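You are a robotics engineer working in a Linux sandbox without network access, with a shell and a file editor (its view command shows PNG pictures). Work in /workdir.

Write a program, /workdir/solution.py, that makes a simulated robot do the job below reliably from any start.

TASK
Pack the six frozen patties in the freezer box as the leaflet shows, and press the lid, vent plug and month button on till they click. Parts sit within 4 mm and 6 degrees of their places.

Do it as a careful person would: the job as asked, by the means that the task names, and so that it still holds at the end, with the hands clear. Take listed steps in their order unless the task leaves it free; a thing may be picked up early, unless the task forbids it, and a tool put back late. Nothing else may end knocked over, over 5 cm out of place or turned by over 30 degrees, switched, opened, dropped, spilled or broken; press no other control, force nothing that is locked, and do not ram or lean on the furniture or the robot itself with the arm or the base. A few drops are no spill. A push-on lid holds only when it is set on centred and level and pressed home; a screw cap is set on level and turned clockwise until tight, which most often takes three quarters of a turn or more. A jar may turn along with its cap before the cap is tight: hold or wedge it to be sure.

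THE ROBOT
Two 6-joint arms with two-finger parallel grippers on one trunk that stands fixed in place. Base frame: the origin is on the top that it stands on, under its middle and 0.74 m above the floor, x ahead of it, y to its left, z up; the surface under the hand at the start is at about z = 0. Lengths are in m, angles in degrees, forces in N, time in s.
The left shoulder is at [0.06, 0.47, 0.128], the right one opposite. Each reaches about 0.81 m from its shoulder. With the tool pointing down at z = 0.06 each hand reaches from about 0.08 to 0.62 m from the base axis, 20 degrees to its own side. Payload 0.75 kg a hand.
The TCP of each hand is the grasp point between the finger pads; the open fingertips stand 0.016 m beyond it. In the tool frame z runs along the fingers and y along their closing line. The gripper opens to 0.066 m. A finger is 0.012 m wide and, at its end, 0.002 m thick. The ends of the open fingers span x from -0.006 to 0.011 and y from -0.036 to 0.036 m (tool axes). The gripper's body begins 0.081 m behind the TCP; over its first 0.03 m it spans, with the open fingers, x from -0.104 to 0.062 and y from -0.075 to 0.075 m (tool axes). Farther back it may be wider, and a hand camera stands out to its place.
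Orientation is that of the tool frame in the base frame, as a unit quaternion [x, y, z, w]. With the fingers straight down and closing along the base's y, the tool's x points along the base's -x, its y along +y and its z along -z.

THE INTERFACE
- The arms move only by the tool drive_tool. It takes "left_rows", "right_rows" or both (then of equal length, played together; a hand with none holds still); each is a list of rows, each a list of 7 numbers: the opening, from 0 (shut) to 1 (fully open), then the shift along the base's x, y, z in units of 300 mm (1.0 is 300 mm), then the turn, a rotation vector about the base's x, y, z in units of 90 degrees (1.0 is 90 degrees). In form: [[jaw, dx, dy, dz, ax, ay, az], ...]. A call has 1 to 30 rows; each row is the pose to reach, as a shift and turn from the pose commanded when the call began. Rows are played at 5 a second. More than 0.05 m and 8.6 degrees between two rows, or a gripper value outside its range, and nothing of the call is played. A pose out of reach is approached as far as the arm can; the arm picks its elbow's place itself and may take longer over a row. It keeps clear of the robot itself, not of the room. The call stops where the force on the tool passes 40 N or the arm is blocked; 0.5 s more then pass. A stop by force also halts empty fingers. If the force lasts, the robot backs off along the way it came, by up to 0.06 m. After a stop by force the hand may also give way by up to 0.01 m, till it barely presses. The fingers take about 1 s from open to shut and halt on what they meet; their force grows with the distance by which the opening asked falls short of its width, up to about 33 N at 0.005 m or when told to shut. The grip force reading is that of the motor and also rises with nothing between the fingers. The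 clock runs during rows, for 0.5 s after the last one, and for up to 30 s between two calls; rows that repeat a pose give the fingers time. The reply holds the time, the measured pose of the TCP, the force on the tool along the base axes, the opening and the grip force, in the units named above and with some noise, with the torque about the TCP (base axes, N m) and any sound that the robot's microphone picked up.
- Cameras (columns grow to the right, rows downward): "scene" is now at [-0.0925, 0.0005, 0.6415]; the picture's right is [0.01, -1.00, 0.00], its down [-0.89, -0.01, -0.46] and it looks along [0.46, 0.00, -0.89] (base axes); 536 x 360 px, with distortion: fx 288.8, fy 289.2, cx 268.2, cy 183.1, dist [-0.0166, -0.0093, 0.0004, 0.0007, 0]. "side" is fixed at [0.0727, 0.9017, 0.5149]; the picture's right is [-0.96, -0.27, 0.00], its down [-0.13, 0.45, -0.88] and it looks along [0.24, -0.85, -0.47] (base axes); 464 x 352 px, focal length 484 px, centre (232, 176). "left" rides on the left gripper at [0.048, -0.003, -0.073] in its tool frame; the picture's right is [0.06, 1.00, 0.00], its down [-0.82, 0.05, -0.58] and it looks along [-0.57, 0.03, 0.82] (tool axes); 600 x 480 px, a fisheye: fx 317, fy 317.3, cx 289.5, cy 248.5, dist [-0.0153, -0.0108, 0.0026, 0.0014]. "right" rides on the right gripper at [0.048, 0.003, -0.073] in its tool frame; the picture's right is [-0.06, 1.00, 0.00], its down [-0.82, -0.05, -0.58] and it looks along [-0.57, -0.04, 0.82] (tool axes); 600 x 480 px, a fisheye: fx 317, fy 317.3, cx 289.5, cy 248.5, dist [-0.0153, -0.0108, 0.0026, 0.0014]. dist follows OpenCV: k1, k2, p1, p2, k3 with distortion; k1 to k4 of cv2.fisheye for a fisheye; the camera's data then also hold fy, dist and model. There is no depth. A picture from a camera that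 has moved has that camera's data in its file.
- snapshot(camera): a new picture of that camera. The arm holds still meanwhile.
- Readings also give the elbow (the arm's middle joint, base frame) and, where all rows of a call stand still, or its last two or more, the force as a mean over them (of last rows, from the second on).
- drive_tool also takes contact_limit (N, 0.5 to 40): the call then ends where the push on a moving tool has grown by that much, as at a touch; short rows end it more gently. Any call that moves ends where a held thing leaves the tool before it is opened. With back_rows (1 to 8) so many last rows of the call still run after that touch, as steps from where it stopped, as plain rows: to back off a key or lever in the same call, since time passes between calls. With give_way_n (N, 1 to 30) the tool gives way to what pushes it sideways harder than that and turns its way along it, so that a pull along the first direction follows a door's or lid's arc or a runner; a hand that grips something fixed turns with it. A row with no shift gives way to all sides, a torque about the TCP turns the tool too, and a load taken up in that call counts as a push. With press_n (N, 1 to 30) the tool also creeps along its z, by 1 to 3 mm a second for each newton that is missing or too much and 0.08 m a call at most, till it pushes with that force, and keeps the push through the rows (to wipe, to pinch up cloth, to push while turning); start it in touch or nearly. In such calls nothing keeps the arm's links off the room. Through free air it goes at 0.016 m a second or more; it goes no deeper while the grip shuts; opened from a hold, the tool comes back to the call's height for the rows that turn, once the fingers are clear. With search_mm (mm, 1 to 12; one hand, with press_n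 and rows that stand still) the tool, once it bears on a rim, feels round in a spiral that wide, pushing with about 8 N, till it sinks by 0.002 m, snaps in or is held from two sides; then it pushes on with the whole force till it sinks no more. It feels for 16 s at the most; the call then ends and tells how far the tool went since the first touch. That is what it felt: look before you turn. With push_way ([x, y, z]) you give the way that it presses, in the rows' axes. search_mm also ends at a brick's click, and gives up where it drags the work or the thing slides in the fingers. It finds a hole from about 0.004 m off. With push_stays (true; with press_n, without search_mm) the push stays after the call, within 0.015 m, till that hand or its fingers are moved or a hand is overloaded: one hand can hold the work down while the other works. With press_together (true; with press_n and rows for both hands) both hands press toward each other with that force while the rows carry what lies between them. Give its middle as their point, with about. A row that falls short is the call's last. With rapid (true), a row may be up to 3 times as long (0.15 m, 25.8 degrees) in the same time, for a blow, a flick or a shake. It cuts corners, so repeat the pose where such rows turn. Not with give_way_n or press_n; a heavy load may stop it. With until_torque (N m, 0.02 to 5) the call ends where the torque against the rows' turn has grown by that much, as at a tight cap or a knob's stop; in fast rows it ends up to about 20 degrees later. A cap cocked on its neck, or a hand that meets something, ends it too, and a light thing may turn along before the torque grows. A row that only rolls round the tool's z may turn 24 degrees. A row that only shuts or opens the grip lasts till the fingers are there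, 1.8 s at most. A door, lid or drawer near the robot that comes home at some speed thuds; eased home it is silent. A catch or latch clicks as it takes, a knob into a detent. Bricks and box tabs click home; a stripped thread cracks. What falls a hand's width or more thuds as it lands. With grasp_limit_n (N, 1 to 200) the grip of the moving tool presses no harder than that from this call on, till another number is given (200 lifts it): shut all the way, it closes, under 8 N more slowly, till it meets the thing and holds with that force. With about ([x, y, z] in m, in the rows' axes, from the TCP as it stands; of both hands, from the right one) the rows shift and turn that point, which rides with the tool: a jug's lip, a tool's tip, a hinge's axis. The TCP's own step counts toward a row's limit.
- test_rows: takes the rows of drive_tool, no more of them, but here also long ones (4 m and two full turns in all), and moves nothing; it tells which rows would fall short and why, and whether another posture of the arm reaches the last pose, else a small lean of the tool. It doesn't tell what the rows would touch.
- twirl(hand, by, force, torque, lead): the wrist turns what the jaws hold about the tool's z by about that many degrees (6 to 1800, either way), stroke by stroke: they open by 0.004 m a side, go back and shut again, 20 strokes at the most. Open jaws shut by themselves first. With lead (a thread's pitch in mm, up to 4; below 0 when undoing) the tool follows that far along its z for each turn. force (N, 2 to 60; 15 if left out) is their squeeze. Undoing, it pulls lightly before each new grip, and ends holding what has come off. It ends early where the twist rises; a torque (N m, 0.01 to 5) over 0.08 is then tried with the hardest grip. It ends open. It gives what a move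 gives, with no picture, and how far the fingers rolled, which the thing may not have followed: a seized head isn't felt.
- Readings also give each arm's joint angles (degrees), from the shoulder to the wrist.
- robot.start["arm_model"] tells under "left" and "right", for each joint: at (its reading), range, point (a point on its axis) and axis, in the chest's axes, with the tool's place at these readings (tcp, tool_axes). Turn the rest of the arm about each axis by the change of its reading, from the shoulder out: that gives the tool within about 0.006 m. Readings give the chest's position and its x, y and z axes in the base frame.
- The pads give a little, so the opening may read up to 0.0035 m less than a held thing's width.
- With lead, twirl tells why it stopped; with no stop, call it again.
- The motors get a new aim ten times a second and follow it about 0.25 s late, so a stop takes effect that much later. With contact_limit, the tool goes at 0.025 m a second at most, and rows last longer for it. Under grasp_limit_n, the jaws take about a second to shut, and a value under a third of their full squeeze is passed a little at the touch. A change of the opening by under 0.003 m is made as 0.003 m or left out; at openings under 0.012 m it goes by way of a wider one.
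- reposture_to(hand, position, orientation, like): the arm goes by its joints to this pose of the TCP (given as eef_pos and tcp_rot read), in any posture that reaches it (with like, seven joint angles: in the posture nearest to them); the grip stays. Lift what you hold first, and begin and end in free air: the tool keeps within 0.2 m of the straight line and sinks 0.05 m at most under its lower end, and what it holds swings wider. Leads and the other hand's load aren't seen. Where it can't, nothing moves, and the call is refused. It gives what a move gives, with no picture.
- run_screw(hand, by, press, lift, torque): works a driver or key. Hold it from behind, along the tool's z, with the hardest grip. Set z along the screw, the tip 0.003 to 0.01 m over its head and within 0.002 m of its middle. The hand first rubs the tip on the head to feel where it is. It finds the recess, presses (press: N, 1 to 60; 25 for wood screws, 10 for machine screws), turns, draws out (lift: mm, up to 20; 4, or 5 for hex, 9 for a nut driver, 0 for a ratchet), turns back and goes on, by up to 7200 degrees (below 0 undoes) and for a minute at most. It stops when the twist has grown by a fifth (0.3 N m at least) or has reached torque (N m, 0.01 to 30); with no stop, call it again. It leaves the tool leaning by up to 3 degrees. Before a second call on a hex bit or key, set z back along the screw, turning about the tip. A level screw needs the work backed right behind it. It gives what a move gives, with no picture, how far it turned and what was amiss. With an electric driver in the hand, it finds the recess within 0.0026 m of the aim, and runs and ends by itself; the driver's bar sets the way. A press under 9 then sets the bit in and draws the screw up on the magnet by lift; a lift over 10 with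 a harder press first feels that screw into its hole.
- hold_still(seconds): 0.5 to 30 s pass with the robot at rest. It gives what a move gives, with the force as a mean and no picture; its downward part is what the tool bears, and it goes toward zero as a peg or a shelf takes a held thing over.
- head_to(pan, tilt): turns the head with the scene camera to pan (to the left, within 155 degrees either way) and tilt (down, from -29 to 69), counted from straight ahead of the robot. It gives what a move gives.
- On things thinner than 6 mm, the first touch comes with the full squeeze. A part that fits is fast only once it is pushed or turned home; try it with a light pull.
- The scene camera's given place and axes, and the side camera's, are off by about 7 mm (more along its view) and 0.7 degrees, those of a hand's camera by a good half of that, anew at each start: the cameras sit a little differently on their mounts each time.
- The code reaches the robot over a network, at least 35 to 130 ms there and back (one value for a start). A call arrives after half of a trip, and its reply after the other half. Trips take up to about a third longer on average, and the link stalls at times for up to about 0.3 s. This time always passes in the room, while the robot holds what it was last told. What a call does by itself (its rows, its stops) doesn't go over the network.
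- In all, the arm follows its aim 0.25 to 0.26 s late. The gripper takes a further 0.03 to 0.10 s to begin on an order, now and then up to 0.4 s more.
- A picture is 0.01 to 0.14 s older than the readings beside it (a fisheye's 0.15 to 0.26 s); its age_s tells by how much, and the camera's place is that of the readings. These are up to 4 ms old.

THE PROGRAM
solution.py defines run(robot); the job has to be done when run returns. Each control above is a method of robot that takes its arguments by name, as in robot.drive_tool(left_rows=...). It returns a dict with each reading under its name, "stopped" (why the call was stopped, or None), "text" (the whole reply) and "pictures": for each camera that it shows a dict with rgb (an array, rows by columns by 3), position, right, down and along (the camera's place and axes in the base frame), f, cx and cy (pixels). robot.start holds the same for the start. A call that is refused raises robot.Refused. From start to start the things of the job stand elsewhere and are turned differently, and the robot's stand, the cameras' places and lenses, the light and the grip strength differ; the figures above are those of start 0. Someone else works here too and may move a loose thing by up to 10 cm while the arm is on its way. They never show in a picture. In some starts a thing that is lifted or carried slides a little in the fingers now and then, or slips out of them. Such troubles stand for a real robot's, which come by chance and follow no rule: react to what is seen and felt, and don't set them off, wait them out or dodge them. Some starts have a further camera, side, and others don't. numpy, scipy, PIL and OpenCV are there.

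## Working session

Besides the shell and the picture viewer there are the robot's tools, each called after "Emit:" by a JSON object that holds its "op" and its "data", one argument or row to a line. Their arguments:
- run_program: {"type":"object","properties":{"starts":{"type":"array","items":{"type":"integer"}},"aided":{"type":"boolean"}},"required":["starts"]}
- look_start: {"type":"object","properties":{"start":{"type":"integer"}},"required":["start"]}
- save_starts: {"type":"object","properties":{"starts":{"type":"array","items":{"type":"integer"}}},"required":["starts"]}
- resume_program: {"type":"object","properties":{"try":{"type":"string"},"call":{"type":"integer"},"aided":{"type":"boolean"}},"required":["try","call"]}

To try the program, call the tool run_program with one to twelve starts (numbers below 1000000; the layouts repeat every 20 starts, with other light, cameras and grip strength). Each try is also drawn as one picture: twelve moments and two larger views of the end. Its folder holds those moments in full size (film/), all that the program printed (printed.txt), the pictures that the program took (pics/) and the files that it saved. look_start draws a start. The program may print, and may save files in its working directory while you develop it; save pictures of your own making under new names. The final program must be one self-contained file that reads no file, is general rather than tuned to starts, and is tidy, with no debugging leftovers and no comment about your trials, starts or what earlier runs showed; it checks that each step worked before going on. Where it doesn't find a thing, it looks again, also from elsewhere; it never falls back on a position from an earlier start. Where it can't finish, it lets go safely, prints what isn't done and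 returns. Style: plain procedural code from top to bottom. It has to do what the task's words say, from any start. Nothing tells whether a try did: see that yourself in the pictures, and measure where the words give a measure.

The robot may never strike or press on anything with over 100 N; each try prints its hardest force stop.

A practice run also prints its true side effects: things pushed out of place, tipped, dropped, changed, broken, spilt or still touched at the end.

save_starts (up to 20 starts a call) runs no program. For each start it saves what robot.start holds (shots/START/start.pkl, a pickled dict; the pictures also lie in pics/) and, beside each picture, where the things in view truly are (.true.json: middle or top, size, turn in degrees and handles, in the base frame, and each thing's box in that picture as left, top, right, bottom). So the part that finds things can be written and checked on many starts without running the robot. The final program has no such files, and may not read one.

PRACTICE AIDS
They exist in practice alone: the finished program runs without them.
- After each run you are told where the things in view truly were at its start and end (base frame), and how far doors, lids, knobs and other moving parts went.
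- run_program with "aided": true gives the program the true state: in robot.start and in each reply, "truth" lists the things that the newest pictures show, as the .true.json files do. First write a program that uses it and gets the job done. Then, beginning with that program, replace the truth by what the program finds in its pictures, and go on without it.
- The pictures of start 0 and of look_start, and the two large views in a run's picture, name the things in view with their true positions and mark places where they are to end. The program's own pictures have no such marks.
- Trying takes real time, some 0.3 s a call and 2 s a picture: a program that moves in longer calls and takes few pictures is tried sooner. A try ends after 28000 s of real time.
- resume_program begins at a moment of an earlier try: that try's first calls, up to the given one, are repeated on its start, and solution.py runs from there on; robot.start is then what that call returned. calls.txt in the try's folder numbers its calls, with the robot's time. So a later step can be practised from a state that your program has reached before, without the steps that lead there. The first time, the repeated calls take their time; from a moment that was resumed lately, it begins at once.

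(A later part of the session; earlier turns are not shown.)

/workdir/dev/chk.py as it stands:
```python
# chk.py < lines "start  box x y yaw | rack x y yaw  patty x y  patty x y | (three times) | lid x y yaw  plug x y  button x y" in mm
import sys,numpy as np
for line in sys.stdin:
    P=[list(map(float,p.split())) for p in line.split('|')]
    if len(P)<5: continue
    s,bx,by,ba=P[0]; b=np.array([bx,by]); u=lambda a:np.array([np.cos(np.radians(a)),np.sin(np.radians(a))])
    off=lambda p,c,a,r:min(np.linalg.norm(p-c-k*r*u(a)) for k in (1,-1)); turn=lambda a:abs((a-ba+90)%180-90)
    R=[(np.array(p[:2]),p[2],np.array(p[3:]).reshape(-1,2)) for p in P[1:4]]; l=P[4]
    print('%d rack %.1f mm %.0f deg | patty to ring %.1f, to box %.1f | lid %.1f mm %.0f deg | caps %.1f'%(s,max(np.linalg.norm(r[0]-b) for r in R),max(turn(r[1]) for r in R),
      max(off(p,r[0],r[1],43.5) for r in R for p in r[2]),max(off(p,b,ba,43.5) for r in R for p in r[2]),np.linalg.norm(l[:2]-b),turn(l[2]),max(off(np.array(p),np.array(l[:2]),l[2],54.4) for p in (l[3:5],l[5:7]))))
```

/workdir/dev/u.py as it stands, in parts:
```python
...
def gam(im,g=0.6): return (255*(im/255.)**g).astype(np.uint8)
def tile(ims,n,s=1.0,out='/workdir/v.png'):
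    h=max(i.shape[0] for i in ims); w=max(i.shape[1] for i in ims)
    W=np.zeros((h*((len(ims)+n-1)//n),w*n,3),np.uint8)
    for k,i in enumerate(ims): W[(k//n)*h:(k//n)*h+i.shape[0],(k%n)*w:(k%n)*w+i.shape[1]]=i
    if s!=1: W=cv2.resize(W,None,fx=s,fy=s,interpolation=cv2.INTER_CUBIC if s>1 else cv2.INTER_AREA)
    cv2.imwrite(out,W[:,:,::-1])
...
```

View /workdir/v.png

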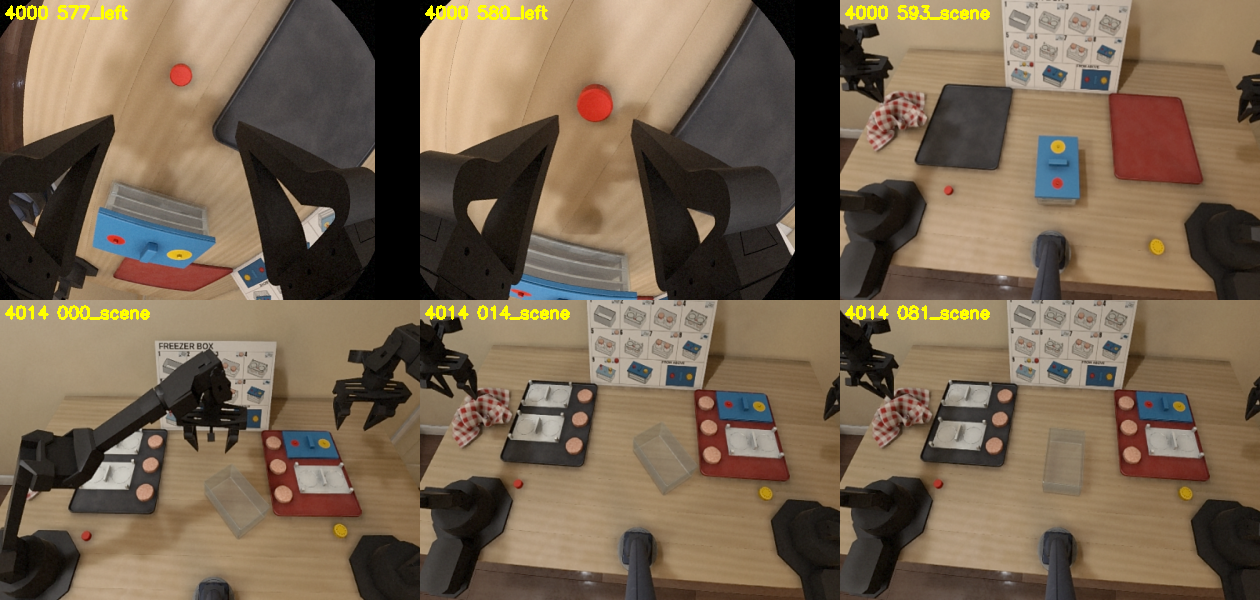

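Emit:
{"op": "run_program", "data": {
  "starts": [5003,5004,5005,5006,5007,5008,5009,5010,5011,5019]
}}

```text
start 5003: the program ran to its end; ended at 1244 s after 674 calls; force stops 0; side effects: none; picture: runs/033_start5003/film.png
truly, at the start (base frame, m): freezer box middle [0.265, 0.182, 0.037], turned 43.0 degrees; patty rack middle [0.294, 0.505, 0.015], turned -90.0 degrees; frozen patty middle [0.231, 0.365, 0.012], turned -90.0 degrees; frozen patty middle [0.331, 0.366, 0.012], turned 40.0 degrees; patty rack middle [0.431, 0.505, 0.015], turned -90.0 degrees; frozen patty middle [0.431, 0.366, 0.012], turned -20.0 degrees; frozen patty middle [0.233, -0.073, 0.012], turned 110.0 degrees; patty rack middle [0.293, -0.211, 0.015], turned -90.0 degrees; frozen patty middle [0.333, -0.072, 0.012], turned 50.0 degrees; frozen patty middle [0.433, -0.072, 0.012], turned -180.0 degrees; freezer box lid middle [0.432, -0.204, 0.019], turned -90.0 degrees; vent plug middle [0.204, 0.421, 0.011], turned -54.0 degrees; month button middle [0.192, -0.256, 0.011], turned -129.0 degrees; red tray middle [0.334, -0.168, 0.006], turned -90.0 degrees; freezer box leaflet middle [0.594, 0.148, 0.133], turned -90.0 degrees; black tray middle [0.331, 0.462, 0.006], turned -90.0 degrees
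truly, at the end (base frame, m): freezer box middle [0.192, 0.042, 0.037], turned -1.0 degrees; patty rack middle [0.192, 0.041, 0.015], turned 179.0 degrees; frozen patty middle [0.149, 0.043, 0.016], turned -27.0 degrees; frozen patty middle [0.234, 0.041, 0.016], turned 102.0 degrees; patty rack middle [0.191, 0.042, 0.037], turned 179.0 degrees; frozen patty middle [0.148, 0.042, 0.038], turned 71.0 degrees; frozen patty middle [0.236, 0.041, 0.038], turned 22.0 degrees; patty rack middle [0.194, 0.041, 0.059], turned -1.0 degrees; frozen patty middle [0.236, 0.04, 0.06], turned -27.0 degrees; frozen patty middle [0.15, 0.041, 0.06], turned -107.0 degrees; freezer box lid middle [0.192, 0.042, 0.08], turned -1.0 degrees; vent plug middle [0.138, 0.042, 0.084], turned -43.0 degrees; month button middle [0.246, 0.041, 0.085], turned -38.0 degrees; black tray middle [0.331, 0.462, 0.006], turned -90.0 degrees; napkin middle [0.324, 0.726, 0.025], its own corners [[0.361, 0.772, 0.001], [0.2, 0.743, 0.008], [0.355, 0.656, 0.036], [0.446, 0.681, 0.002]], 21% lying open; red tray middle [0.334, -0.168, 0.006], turned -90.0 degrees
The box is packed; lid, vent plug and month button have clicked home.

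start 5004: the program ran to its end; ended at 1407 s after 767 calls; force stops 0; side effects: none; picture: runs/033_start5004/film.png
truly, at the start (base frame, m): freezer box middle [0.337, 0.061, 0.037], turned -164.0 degrees; patty rack middle [0.345, 0.458, 0.015], turned -90.0 degrees; frozen patty middle [0.282, 0.319, 0.012], turned -90.0 degrees; frozen patty middle [0.382, 0.319, 0.012], turned 40.0 degrees; patty rack middle [0.482, 0.458, 0.015], turned -90.0 degrees; frozen patty middle [0.482, 0.319, 0.012], turned -20.0 degrees; frozen patty middle [0.282, -0.119, 0.012], turned 110.0 degrees; patty rack middle [0.341, -0.258, 0.015], turned -90.0 degrees; frozen patty middle [0.382, -0.119, 0.012], turned 50.0 degrees; frozen patty middle [0.482, -0.119, 0.012], turned -180.0 degrees; freezer box lid middle [0.48, -0.251, 0.019], turned -90.0 degrees; vent plug middle [0.163, 0.328, 0.007], turned 118.0 degrees; month button middle [0.108, -0.183, 0.007], turned 87.0 degrees; red tray middle [0.382, -0.215, 0.006], turned -90.0 degrees; freezer box leaflet middle [0.643, 0.1, 0.133], turned -90.0 degrees; black tray middle [0.382, 0.415, 0.006], turned -90.0 degrees
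truly, at the end (base frame, m): freezer box middle [0.205, 0.035, 0.037], turned -177.0 degrees; patty rack middle [0.205, 0.035, 0.015], turned -177.0 degrees; frozen patty middle [0.162, 0.034, 0.016], turned -23.0 degrees; frozen patty middle [0.247, 0.038, 0.016], turned 104.0 degrees; patty rack middle [0.206, 0.036, 0.037], turned -177.0 degrees; frozen patty middle [0.162, 0.034, 0.038], turned 70.0 degrees; frozen patty middle [0.249, 0.037, 0.038], turned 13.0 degrees; patty rack middle [0.205, 0.036, 0.059], turned 3.0 degrees; frozen patty middle [0.245, 0.037, 0.06], turned -54.0 degrees; frozen patty middle [0.162, 0.035, 0.06], turned 78.0 degrees; freezer box lid middle [0.205, 0.035, 0.08], turned 3.0 degrees; vent plug middle [0.151, 0.032, 0.085], turned 89.0 degrees; month button middle [0.259, 0.038, 0.085], turned 69.0 degrees; black tray middle [0.382, 0.415, 0.006], turned -90.0 degrees; napkin middle [0.374, 0.676, 0.025], its own corners [[0.411, 0.722, 0.001], [0.25, 0.693, 0.008], [0.405, 0.606, 0.036], [0.496, 0.631, 0.002]], 21% lying open; red tray middle [0.382, -0.215, 0.006], turned -90.0 degrees
The box is packed; lid, vent plug and month button have clicked home.

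start 5005: the program ran to its end; ended at 1264 s after 711 calls; force stops 0; side effects: none; picture: runs/033_start5005/film.png
truly, at the start (base frame, m): freezer box middle [0.234, 0.168, 0.037], turned -174.0 degrees; patty rack middle [0.345, 0.508, 0.015], turned -90.0 degrees; frozen patty middle [0.282, 0.369, 0.012], turned -90.0 degrees; frozen patty middle [0.382, 0.369, 0.012], turned 40.0 degrees; patty rack middle [0.482, 0.508, 0.015], turned -90.0 degrees; frozen patty middle [0.482, 0.369, 0.012], turned -20.0 degrees; frozen patty middle [0.282, -0.069, 0.012], turned 110.0 degrees; patty rack middle [0.341, -0.208, 0.015], turned -90.0 degrees; frozen patty middle [0.382, -0.069, 0.012], turned 50.0 degrees; frozen patty middle [0.482, -0.069, 0.012], turned -180.0 degrees; freezer box lid middle [0.48, -0.201, 0.019], turned -90.0 degrees; vent plug middle [0.163, 0.552, 0.007], turned -19.0 degrees; month button middle [0.106, -0.093, 0.007], turned 158.0 degrees; red tray middle [0.382, -0.165, 0.006], turned -90.0 degrees; black tray middle [0.382, 0.465, 0.006], turned -90.0 degrees; freezer box leaflet middle [0.643, 0.15, 0.133], turned -90.0 degrees
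truly, at the end (base frame, m): freezer box middle [0.182, 0.036, 0.037], turned 178.0 degrees; patty rack middle [0.182, 0.035, 0.015], turned 178.0 degrees; frozen patty middle [0.139, 0.039, 0.016], turned -29.0 degrees; frozen patty middle [0.224, 0.035, 0.016], turned 109.0 degrees; patty rack middle [0.181, 0.035, 0.037], turned 178.0 degrees; frozen patty middle [0.138, 0.038, 0.038], turned 69.0 degrees; frozen patty middle [0.225, 0.034, 0.038], turned 10.0 degrees; patty rack middle [0.183, 0.036, 0.059], turned -2.0 degrees; frozen patty middle [0.226, 0.035, 0.06], turned -30.0 degrees; frozen patty middle [0.138, 0.038, 0.06], turned -101.0 degrees; freezer box lid middle [0.182, 0.036, 0.08], turned -2.0 degrees; vent plug middle [0.128, 0.038, 0.084], turned -50.0 degrees; month button middle [0.236, 0.034, 0.085], turned -52.0 degrees; black tray middle [0.382, 0.465, 0.006], turned -90.0 degrees; napkin middle [0.374, 0.726, 0.025], its own corners [[0.411, 0.772, 0.001], [0.25, 0.743, 0.008], [0.405, 0.656, 0.036], [0.496, 0.681, 0.002]], 21% lying open; red tray middle [0.382, -0.165, 0.006], turned -90.0 degrees
The box is packed; lid, vent plug and month button have clicked home.

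start 5006: the program ran to its end; ended at 1231 s after 669 calls; force stops 0; side effects: none; picture: runs/033_start5006/film.png
truly, at the start (base frame, m): freezer box middle [0.179, 0.097, 0.037], turned -179.0 degrees; patty rack middle [0.295, 0.408, 0.015], turned -90.0 degrees; frozen patty middle [0.232, 0.269, 0.012], turned -90.0 degrees; frozen patty middle [0.332, 0.269, 0.012], turned 40.0 degrees; patty rack middle [0.432, 0.408, 0.015], turned -90.0 degrees; frozen patty middle [0.432, 0.269, 0.012], turned -20.0 degrees; frozen patty middle [0.232, -0.169, 0.012], turned 110.0 degrees; patty rack middle [0.291, -0.308, 0.015], turned -90.0 degrees; frozen patty middle [0.332, -0.169, 0.012], turned 50.0 degrees; frozen patty middle [0.432, -0.169, 0.012], turned -180.0 degrees; freezer box lid middle [0.43, -0.301, 0.019], turned -90.0 degrees; vent plug middle [0.196, 0.473, 0.011], turned 135.0 degrees; month button middle [0.111, -0.232, 0.007], turned 1.0 degrees; freezer box leaflet middle [0.593, 0.05, 0.133], turned -90.0 degrees; red tray middle [0.332, -0.265, 0.006], turned -90.0 degrees; black tray middle [0.332, 0.365, 0.006], turned -90.0 degrees
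truly, at the end (base frame, m): freezer box middle [0.219, -0.005, 0.037], turned 179.0 degrees; patty rack middle [0.219, -0.006, 0.015], turned 179.0 degrees; frozen patty middle [0.176, -0.005, 0.016], turned -27.0 degrees; frozen patty middle [0.262, -0.007, 0.016], turned 142.0 degrees; patty rack middle [0.219, -0.006, 0.037], turned 178.0 degrees; frozen patty middle [0.175, -0.005, 0.038], turned 92.0 degrees; frozen patty middle [0.262, -0.006, 0.038], turned 29.0 degrees; patty rack middle [0.22, -0.005, 0.059], turned -1.0 degrees; frozen patty middle [0.262, -0.006, 0.06], turned -30.0 degrees; frozen patty middle [0.176, -0.006, 0.06], turned 79.0 degrees; freezer box lid middle [0.219, -0.005, 0.08], turned -1.0 degrees; vent plug middle [0.165, -0.004, 0.084], turned 47.0 degrees; month button middle [0.273, -0.007, 0.085], turned 1.0 degrees; black tray middle [0.332, 0.365, 0.006], turned -90.0 degrees; napkin middle [0.324, 0.626, 0.025], its own corners [[0.361, 0.672, 0.001], [0.2, 0.643, 0.008], [0.355, 0.556, 0.036], [0.446, 0.581, 0.002]], 21% lying open; red tray middle [0.332, -0.265, 0.006], turned -90.0 degrees
Trouble: the rack is not where it was
The box is packed; lid, vent plug and month button have clicked home.

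start 5007: the program ran to its end; ended at 1310 s after 735 calls; force stops 0; side effects: none; picture: runs/033_start5007/film.png
truly, at the start (base frame, m): freezer box middle [0.39, -0.014, 0.037], turned 147.0 degrees; patty rack middle [0.345, 0.358, 0.015], turned -90.0 degrees; frozen patty middle [0.282, 0.219, 0.012], turned -90.0 degrees; frozen patty middle [0.382, 0.219, 0.012], turned 40.0 degrees; patty rack middle [0.482, 0.358, 0.015], turned -90.0 degrees; frozen patty middle [0.482, 0.219, 0.012], turned -20.0 degrees; frozen patty middle [0.282, -0.219, 0.012], turned 110.0 degrees; patty rack middle [0.341, -0.358, 0.015], turned -90.0 degrees; frozen patty middle [0.382, -0.219, 0.012], turned 50.0 degrees; frozen patty middle [0.482, -0.219, 0.012], turned -180.0 degrees; freezer box lid middle [0.48, -0.351, 0.019], turned -90.0 degrees; vent plug middle [0.133, 0.262, 0.007], turned -73.0 degrees; month button middle [0.062, -0.22, 0.007], turned -58.0 degrees; red tray middle [0.382, -0.315, 0.006], turned -90.0 degrees; black tray middle [0.382, 0.315, 0.006], turned -90.0 degrees; freezer box leaflet middle [0.643, 0.0, 0.133], turned -90.0 degrees
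truly, at the end (base frame, m): freezer box middle [0.22, -0.015, 0.037], turned 178.0 degrees; patty rack middle [0.22, -0.015, 0.015], turned 178.0 degrees; frozen patty middle [0.175, -0.014, 0.016], turned -22.0 degrees; frozen patty middle [0.264, -0.016, 0.016], turned 109.0 degrees; patty rack middle [0.22, -0.015, 0.037], turned 178.0 degrees; frozen patty middle [0.176, -0.013, 0.038], turned 71.0 degrees; frozen patty middle [0.263, -0.017, 0.038], turned 35.0 degrees; patty rack middle [0.221, -0.014, 0.059], turned -2.0 degrees; frozen patty middle [0.263, -0.014, 0.06], turned -25.0 degrees; frozen patty middle [0.177, -0.014, 0.06], turned 66.0 degrees; freezer box lid middle [0.22, -0.015, 0.08], turned -2.0 degrees; vent plug middle [0.166, -0.013, 0.085], turned -93.0 degrees; month button middle [0.274, -0.016, 0.085], turned -61.0 degrees; napkin middle [0.374, 0.576, 0.025], its own corners [[0.411, 0.622, 0.001], [0.25, 0.593, 0.008], [0.405, 0.506, 0.036], [0.496, 0.531, 0.002]], 21% lying open; red tray middle [0.382, -0.315, 0.006], turned -90.0 degrees; black tray middle [0.382, 0.315, 0.006], turned -90.0 degrees
Trouble: the patty is not where it was
The box is packed; lid, vent plug and month button have clicked home.

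start 5008: the program ran to its end; ended at 1212 s after 659 calls; force stops 0; side effects: none; picture: runs/033_start5008/film.png
truly, at the start (base frame, m): freezer box middle [0.287, -0.008, 0.037], turned -14.0 degrees; patty rack middle [0.345, 0.358, 0.015], turned -90.0 degrees; frozen patty middle [0.282, 0.219, 0.012], turned -90.0 degrees; frozen patty middle [0.382, 0.219, 0.012], turned 40.0 degrees; patty rack middle [0.482, 0.358, 0.015], turned -90.0 degrees; frozen patty middle [0.482, 0.219, 0.012], turned -20.0 degrees; frozen patty middle [0.282, -0.219, 0.012], turned 110.0 degrees; patty rack middle [0.341, -0.358, 0.015], turned -90.0 degrees; frozen patty middle [0.382, -0.219, 0.012], turned 50.0 degrees; frozen patty middle [0.482, -0.219, 0.012], turned -180.0 degrees; freezer box lid middle [0.48, -0.351, 0.019], turned -90.0 degrees; vent plug middle [0.115, 0.299, 0.007], turned -26.0 degrees; month button middle [0.252, -0.33, 0.011], turned -107.0 degrees; red tray middle [0.382, -0.315, 0.006], turned -90.0 degrees; freezer box leaflet middle [0.643, 0.0, 0.133], turned -90.0 degrees; black tray middle [0.382, 0.315, 0.006], turned -90.0 degrees
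truly, at the end (base frame, m): freezer box middle [0.286, -0.01, 0.037], turned -13.0 degrees; patty rack middle [0.286, -0.011, 0.015], turned 167.0 degrees; frozen patty middle [0.242, 0.0, 0.016], turned -53.0 degrees; frozen patty middle [0.33, -0.019, 0.016], turned 157.0 degrees; patty rack middle [0.287, -0.009, 0.037], turned 167.0 degrees; frozen patty middle [0.245, 0.0, 0.038], turned 75.0 degrees; frozen patty middle [0.329, -0.019, 0.038], turned 16.0 degrees; patty rack middle [0.286, -0.009, 0.059], turned -12.0 degrees; frozen patty middle [0.329, -0.019, 0.06], turned -51.0 degrees; frozen patty middle [0.243, 0.0, 0.06], turned 68.0 degrees; freezer box lid middle [0.286, -0.01, 0.08], turned -13.0 degrees; vent plug middle [0.233, 0.002, 0.085], turned -69.0 degrees; month button middle [0.339, -0.022, 0.085], turned -77.0 degrees; napkin middle [0.374, 0.576, 0.025], its own corners [[0.411, 0.622, 0.001], [0.25, 0.593, 0.008], [0.405, 0.506, 0.036], [0.496, 0.531, 0.002]], 21% lying open; red tray middle [0.382, -0.315, 0.006], turned -90.0 degrees; black tray middle [0.382, 0.315, 0.006], turned -90.0 degrees
The box is packed; lid, vent plug and month button have clicked home.

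start 5009: the program ran to its end; ended at 1358 s after 739 calls; force stops 0; side effects: none; picture: runs/033_start5009/film.png
truly, at the start (base frame, m): freezer box middle [0.238, 0.165, 0.037], turned -123.0 degrees; patty rack middle [0.295, 0.508, 0.015], turned -90.0 degrees; frozen patty middle [0.232, 0.369, 0.012], turned -90.0 degrees; frozen patty middle [0.332, 0.369, 0.012], turned 40.0 degrees; patty rack middle [0.432, 0.508, 0.015], turned -90.0 degrees; frozen patty middle [0.432, 0.369, 0.012], turned -20.0 degrees; frozen patty middle [0.232, -0.069, 0.012], turned 110.0 degrees; patty rack middle [0.291, -0.208, 0.015], turned -90.0 degrees; frozen patty middle [0.332, -0.069, 0.012], turned 50.0 degrees; frozen patty middle [0.432, -0.069, 0.012], turned -180.0 degrees; freezer box lid middle [0.43, -0.201, 0.019], turned -90.0 degrees; vent plug middle [0.2, 0.461, 0.011], turned 12.0 degrees; month button middle [0.09, -0.063, 0.007], turned 50.0 degrees; black tray middle [0.332, 0.465, 0.006], turned -90.0 degrees; red tray middle [0.332, -0.165, 0.006], turned -90.0 degrees; freezer box leaflet middle [0.593, 0.15, 0.133], turned -90.0 degrees
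truly, at the end (base frame, m): freezer box middle [0.204, 0.042, 0.037], turned 179.0 degrees; patty rack middle [0.205, 0.041, 0.015], turned 179.0 degrees; frozen patty middle [0.161, 0.042, 0.016], turned -27.0 degrees; frozen patty middle [0.248, 0.042, 0.016], turned 101.0 degrees; patty rack middle [0.203, 0.044, 0.037], turned 179.0 degrees; frozen patty middle [0.16, 0.043, 0.038], turned 70.0 degrees; frozen patty middle [0.246, 0.042, 0.038], turned 28.0 degrees; patty rack middle [0.204, 0.043, 0.059], turned -1.0 degrees; frozen patty middle [0.247, 0.042, 0.06], turned -40.0 degrees; frozen patty middle [0.16, 0.043, 0.06], turned 77.0 degrees; freezer box lid middle [0.204, 0.042, 0.08], turned -1.0 degrees; vent plug middle [0.15, 0.043, 0.084], turned 23.0 degrees; month button middle [0.258, 0.042, 0.085], turned -179.0 degrees; black tray middle [0.331, 0.465, 0.006], turned -90.0 degrees; napkin middle [0.324, 0.726, 0.025], its own corners [[0.361, 0.772, 0.001], [0.2, 0.743, 0.008], [0.355, 0.656, 0.036], [0.446, 0.681, 0.002]], 21% lying open; red tray middle [0.332, -0.165, 0.006], turned -90.0 degrees
The box is packed; lid, vent plug and month button have clicked home.

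start 5010: the program ran to its end; ended at 1334 s after 749 calls; force stops 0; side effects: none; picture: runs/033_start5010/film.png
truly, at the start (base frame, m): freezer box middle [0.174, 0.032, 0.037], turned 63.0 degrees; patty rack middle [0.295, 0.408, 0.015], turned -90.0 degrees; frozen patty middle [0.232, 0.269, 0.012], turned -90.0 degrees; frozen patty middle [0.332, 0.269, 0.012], turned 40.0 degrees; patty rack middle [0.432, 0.408, 0.015], turned -90.0 degrees; frozen patty middle [0.432, 0.269, 0.012], turned -20.0 degrees; frozen patty middle [0.232, -0.169, 0.012], turned 110.0 degrees; patty rack middle [0.291, -0.308, 0.015], turned -90.0 degrees; frozen patty middle [0.332, -0.169, 0.012], turned 50.0 degrees; frozen patty middle [0.432, -0.169, 0.012], turned -180.0 degrees; freezer box lid middle [0.43, -0.301, 0.019], turned -90.0 degrees; vent plug middle [0.213, 0.447, 0.011], turned -5.0 degrees; month button middle [0.006, -0.242, 0.007], turned -15.0 degrees; red tray middle [0.332, -0.265, 0.006], turned -90.0 degrees; freezer box leaflet middle [0.593, 0.05, 0.133], turned -90.0 degrees; black tray middle [0.332, 0.365, 0.006], turned -90.0 degrees
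truly, at the end (base frame, m): freezer box middle [0.197, 0.009, 0.037], turned 4.0 degrees; patty rack middle [0.196, 0.009, 0.015], turned -176.0 degrees; frozen patty middle [0.152, 0.008, 0.016], turned -15.0 degrees; frozen patty middle [0.241, 0.012, 0.016], turned 157.0 degrees; patty rack middle [0.197, 0.009, 0.037], turned -176.0 degrees; frozen patty middle [0.153, 0.006, 0.038], turned 77.0 degrees; frozen patty middle [0.241, 0.013, 0.038], turned 31.0 degrees; patty rack middle [0.198, 0.01, 0.059], turned 4.0 degrees; frozen patty middle [0.24, 0.014, 0.06], turned -18.0 degrees; frozen patty middle [0.154, 0.007, 0.06], turned 74.0 degrees; freezer box lid middle [0.197, 0.009, 0.08], turned 4.0 degrees; vent plug middle [0.144, 0.005, 0.084], turned 2.0 degrees; month button middle [0.251, 0.013, 0.085], turned -13.0 degrees; black tray middle [0.332, 0.365, 0.006], turned -90.0 degrees; napkin middle [0.324, 0.626, 0.025], its own corners [[0.362, 0.671, 0.001], [0.201, 0.643, 0.008], [0.355, 0.556, 0.036], [0.446, 0.581, 0.002]], 21% lying open; red tray middle [0.332, -0.265, 0.006], turned -90.0 degrees
The box is packed; lid, vent plug and month button have clicked home.

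start 5011: the program ran to its end; ended at 1225 s after 696 calls; force stops 0; side effects: none; picture: runs/033_start5011/film.png
truly, at the start (base frame, m): freezer box middle [0.182, 0.131, 0.037], turned 51.0 degrees; patty rack middle [0.345, 0.453, 0.015], turned -90.0 degrees; frozen patty middle [0.282, 0.313, 0.012], turned -90.0 degrees; frozen patty middle [0.382, 0.314, 0.012], turned 40.0 degrees; patty rack middle [0.482, 0.453, 0.015], turned -90.0 degrees; frozen patty middle [0.482, 0.314, 0.012], turned -20.0 degrees; frozen patty middle [0.285, -0.125, 0.012], turned 110.0 degrees; patty rack middle [0.344, -0.264, 0.015], turned -90.0 degrees; frozen patty middle [0.385, -0.124, 0.012], turned 50.0 degrees; frozen patty middle [0.485, -0.124, 0.012], turned -180.0 degrees; freezer box lid middle [0.483, -0.256, 0.019], turned -90.0 degrees; vent plug middle [0.118, 0.325, 0.007], turned 176.0 degrees; month button middle [0.127, -0.271, 0.007], turned -13.0 degrees; red tray middle [0.385, -0.22, 0.006], turned -90.0 degrees; black tray middle [0.381, 0.41, 0.006], turned -90.0 degrees; freezer box leaflet middle [0.645, 0.096, 0.133], turned -90.0 degrees
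truly, at the end (base frame, m): freezer box middle [0.233, 0.01, 0.037], turned 1.0 degrees; patty rack middle [0.233, 0.009, 0.015], turned -179.0 degrees; frozen patty middle [0.189, 0.008, 0.016], turned 22.0 degrees; frozen patty middle [0.276, 0.01, 0.016], turned 127.0 degrees; patty rack middle [0.232, 0.009, 0.037], turned -179.0 degrees; frozen patty middle [0.189, 0.009, 0.038], turned 72.0 degrees; frozen patty middle [0.275, 0.01, 0.038], turned 28.0 degrees; patty rack middle [0.233, 0.01, 0.059], turned 1.0 degrees; frozen patty middle [0.276, 0.012, 0.06], turned -41.0 degrees; frozen patty middle [0.189, 0.01, 0.06], turned 79.0 degrees; freezer box lid middle [0.233, 0.01, 0.08], turned 1.0 degrees; vent plug middle [0.179, 0.008, 0.084], turned 158.0 degrees; month button middle [0.287, 0.011, 0.085], turned -14.0 degrees; black tray middle [0.381, 0.41, 0.006], turned -90.0 degrees; napkin middle [0.374, 0.676, 0.025], its own corners [[0.411, 0.722, 0.001], [0.25, 0.693, 0.008], [0.405, 0.606, 0.036], [0.496, 0.631, 0.002]], 21% lying open; red tray middle [0.385, -0.22, 0.006], turned -90.0 degrees
The box is packed; lid, vent plug and month button have clicked home.

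start 5019: the program ran to its end; ended at 1404 s after 780 calls; force stops 0; side effects: none; picture: runs/033_start5019/film.png
truly, at the start (base frame, m): freezer box middle [0.326, 0.088, 0.037], turned 99.0 degrees; patty rack middle [0.345, 0.458, 0.015], turned -90.0 degrees; frozen patty middle [0.282, 0.319, 0.012], turned -90.0 degrees; frozen patty middle [0.382, 0.319, 0.012], turned 40.0 degrees; patty rack middle [0.482, 0.458, 0.015], turned -90.0 degrees; frozen patty middle [0.482, 0.319, 0.012], turned -20.0 degrees; frozen patty middle [0.282, -0.119, 0.012], turned 110.0 degrees; patty rack middle [0.341, -0.258, 0.015], turned -90.0 degrees; frozen patty middle [0.382, -0.119, 0.012], turned 50.0 degrees; frozen patty middle [0.482, -0.119, 0.012], turned -180.0 degrees; freezer box lid middle [0.48, -0.251, 0.019], turned -90.0 degrees; vent plug middle [0.178, 0.48, 0.007], turned -46.0 degrees; month button middle [0.087, -0.269, 0.007], turned -66.0 degrees; red tray middle [0.382, -0.215, 0.006], turned -90.0 degrees; black tray middle [0.382, 0.415, 0.006], turned -90.0 degrees; freezer box leaflet middle [0.643, 0.1, 0.133], turned -90.0 degrees
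truly, at the end (base frame, m): freezer box middle [0.23, 0.01, 0.037], turned -176.0 degrees; patty rack middle [0.23, 0.01, 0.015], turned -175.0 degrees; frozen patty middle [0.186, 0.007, 0.016], turned -14.0 degrees; frozen patty middle [0.273, 0.015, 0.016], turned 121.0 degrees; patty rack middle [0.23, 0.01, 0.037], turned -175.0 degrees; frozen patty middle [0.185, 0.007, 0.038], turned 71.0 degrees; frozen patty middle [0.272, 0.014, 0.038], turned 31.0 degrees; patty rack middle [0.231, 0.011, 0.059], turned 4.0 degrees; frozen patty middle [0.275, 0.014, 0.06], turned -22.0 degrees; frozen patty middle [0.188, 0.007, 0.06], turned 73.0 degrees; freezer box lid middle [0.23, 0.01, 0.08], turned 4.0 degrees; vent plug middle [0.176, 0.006, 0.084], turned -40.0 degrees; month button middle [0.284, 0.014, 0.085], turned -64.0 degrees; black tray middle [0.382, 0.415, 0.006], turned -90.0 degrees; napkin middle [0.374, 0.676, 0.025], its own corners [[0.412, 0.721, 0.001], [0.251, 0.693, 0.008], [0.405, 0.606, 0.036], [0.496, 0.631, 0.002]], 21% lying open; red tray middle [0.382, -0.215, 0.006], turned -90.0 degrees
Trouble: the rack is not where it was
The box is packed; lid, vent plug and month button have clicked home.
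```

```bash
cd /workdir && cmp solution.py runs/033_start5019/solution.py && echo same && python3 dev/chk.py <<'EOF'
5003 192 42 -1|192 41 179 149 43 234 41|191 42 179 148 42 236 41|194 41 -1 236 40 150 41|192 42 -1 138 42 246 41
5004 205 35 -177|205 35 -177 162 34 247 38|206 36 -177 162 34 249 37|205 36 3 245 37 162 35|205 35 3 151 32 259 38
5005 182 36 178|182 35 178 139 39 224 35|181 35 178 138 38 225 34|183 36 -2 226 35 138 38|182 36 -2 128 38 236 34
5006 219 -5 179|219 -6 179 176 -5 262 -7|219 -6 178 175 -5 262 -6|220 -5 -1 262 -6 176 -6|219 -5 -1 165 -4 273 -7
5007 220 -15 178|220 -15 178 175 -14 264 -16|220 -15 178 176 -13 263 -17|221 -14 -2 263 -14 177 -14|220 -15 -2 166 -13 274 -16
5008 286 -10 -13|286 -11 167 242 0 330 -19|287 -9 167 245 0 329 -19|286 -9 -12 329 -19 243 0|286 -10 -13 233 2 339 -22
5009 204 42 179|205 41 179 161 42 248 42|203 44 179 160 43 246 42|204 43 -1 247 42 160 43|204 42 -1 150 43 258 42
5010 197 9 4|196 9 -176 152 8 241 12|197 9 -176 153 6 241 13|198 10 4 240 14 154 7|197 9 4 144 5 251 13
5011 233 10 1|233 9 -179 189 8 276 10|232 9 -179 189 9 275 10|233 10 1 276 12 189 10|233 10 1 179 8 287 11
5019 230 10 -176|230 10 -175 186 7 273 15|230 10 -175 185 7 272 14|231 11 4 275 14 188 7|230 10 4 176 6 284 14
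EOF
cat runs/03[23]_*/printed.txt | sort | uniq -c
python3 - <<'EOF'
import sys,glob; sys.path.insert(0,'dev')
from u import *
ims=[]
for d in sorted(glob.glob('runs/03[23]_*')):
    im=cv2.imread(sorted(glob.glob(d+'/film/*.png'))[-1])[:,:,::-1].copy()
    im=cv2.resize(gam(im,0.8),(300,200),interpolation=cv2.INTER_AREA); cv2.putText(im,d[-4:],(4,16),0,.5,(255,255,0),2); ims.append(im)
tile(ims,5)
EOF
```

```text
same
5003 rack 2.2 mm 0 deg | patty to ring 1.7, to box 2.3 | lid 0.0 mm 0 deg | caps 1.0
5004 rack 1.4 mm 0 deg | patty to ring 3.7, to box 3.5 | lid 0.0 mm 0 deg | caps 0.4
5005 rack 1.4 mm 0 deg | patty to ring 2.5, to box 1.6 | lid 0.0 mm 0 deg | caps 0.4
5006 rack 1.0 mm 1 deg | patty to ring 1.8, to box 1.8 | lid 0.0 mm 0 deg | caps 1.1
5007 rack 1.4 mm 0 deg | patty to ring 2.1, to box 2.6 | lid 0.0 mm 0 deg | caps 1.0
5008 rack 1.4 mm 1 deg | patty to ring 2.4, to box 1.8 | lid 0.0 mm 0 deg | caps 0.2
5009 rack 2.2 mm 0 deg | patty to ring 1.8, to box 1.7 | lid 0.0 mm 0 deg | caps 1.0
5010 rack 1.4 mm 0 deg | patty to ring 2.1, to box 2.6 | lid 0.0 mm 0 deg | caps 1.3
5011 rack 1.4 mm 0 deg | patty to ring 1.3, to box 1.7 | lid 0.0 mm 0 deg | caps 1.1
5019 rack 1.4 mm 1 deg | patty to ring 1.8, to box 2.0 | lid 0.0 mm 0 deg | caps 0.3
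     20 The box is packed; lid, vent plug and month button have clicked home.
      1 Trouble: the fingers missed the plug
      1 Trouble: the patty is not where it was
      3 Trouble: the rack is not where it was
      1 Trouble: the rack slipped out of the fingers
```

View /workdir/v.png

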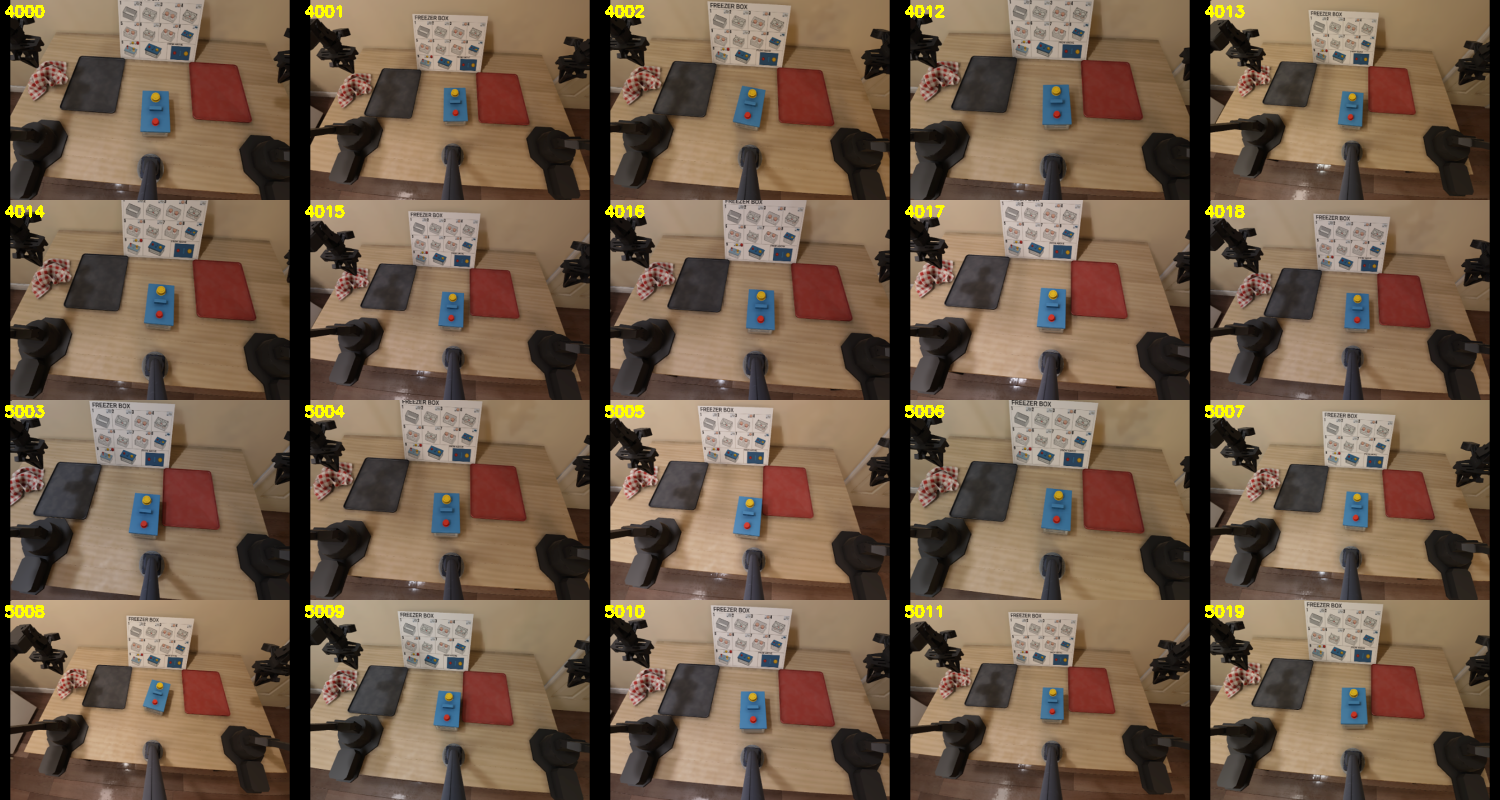

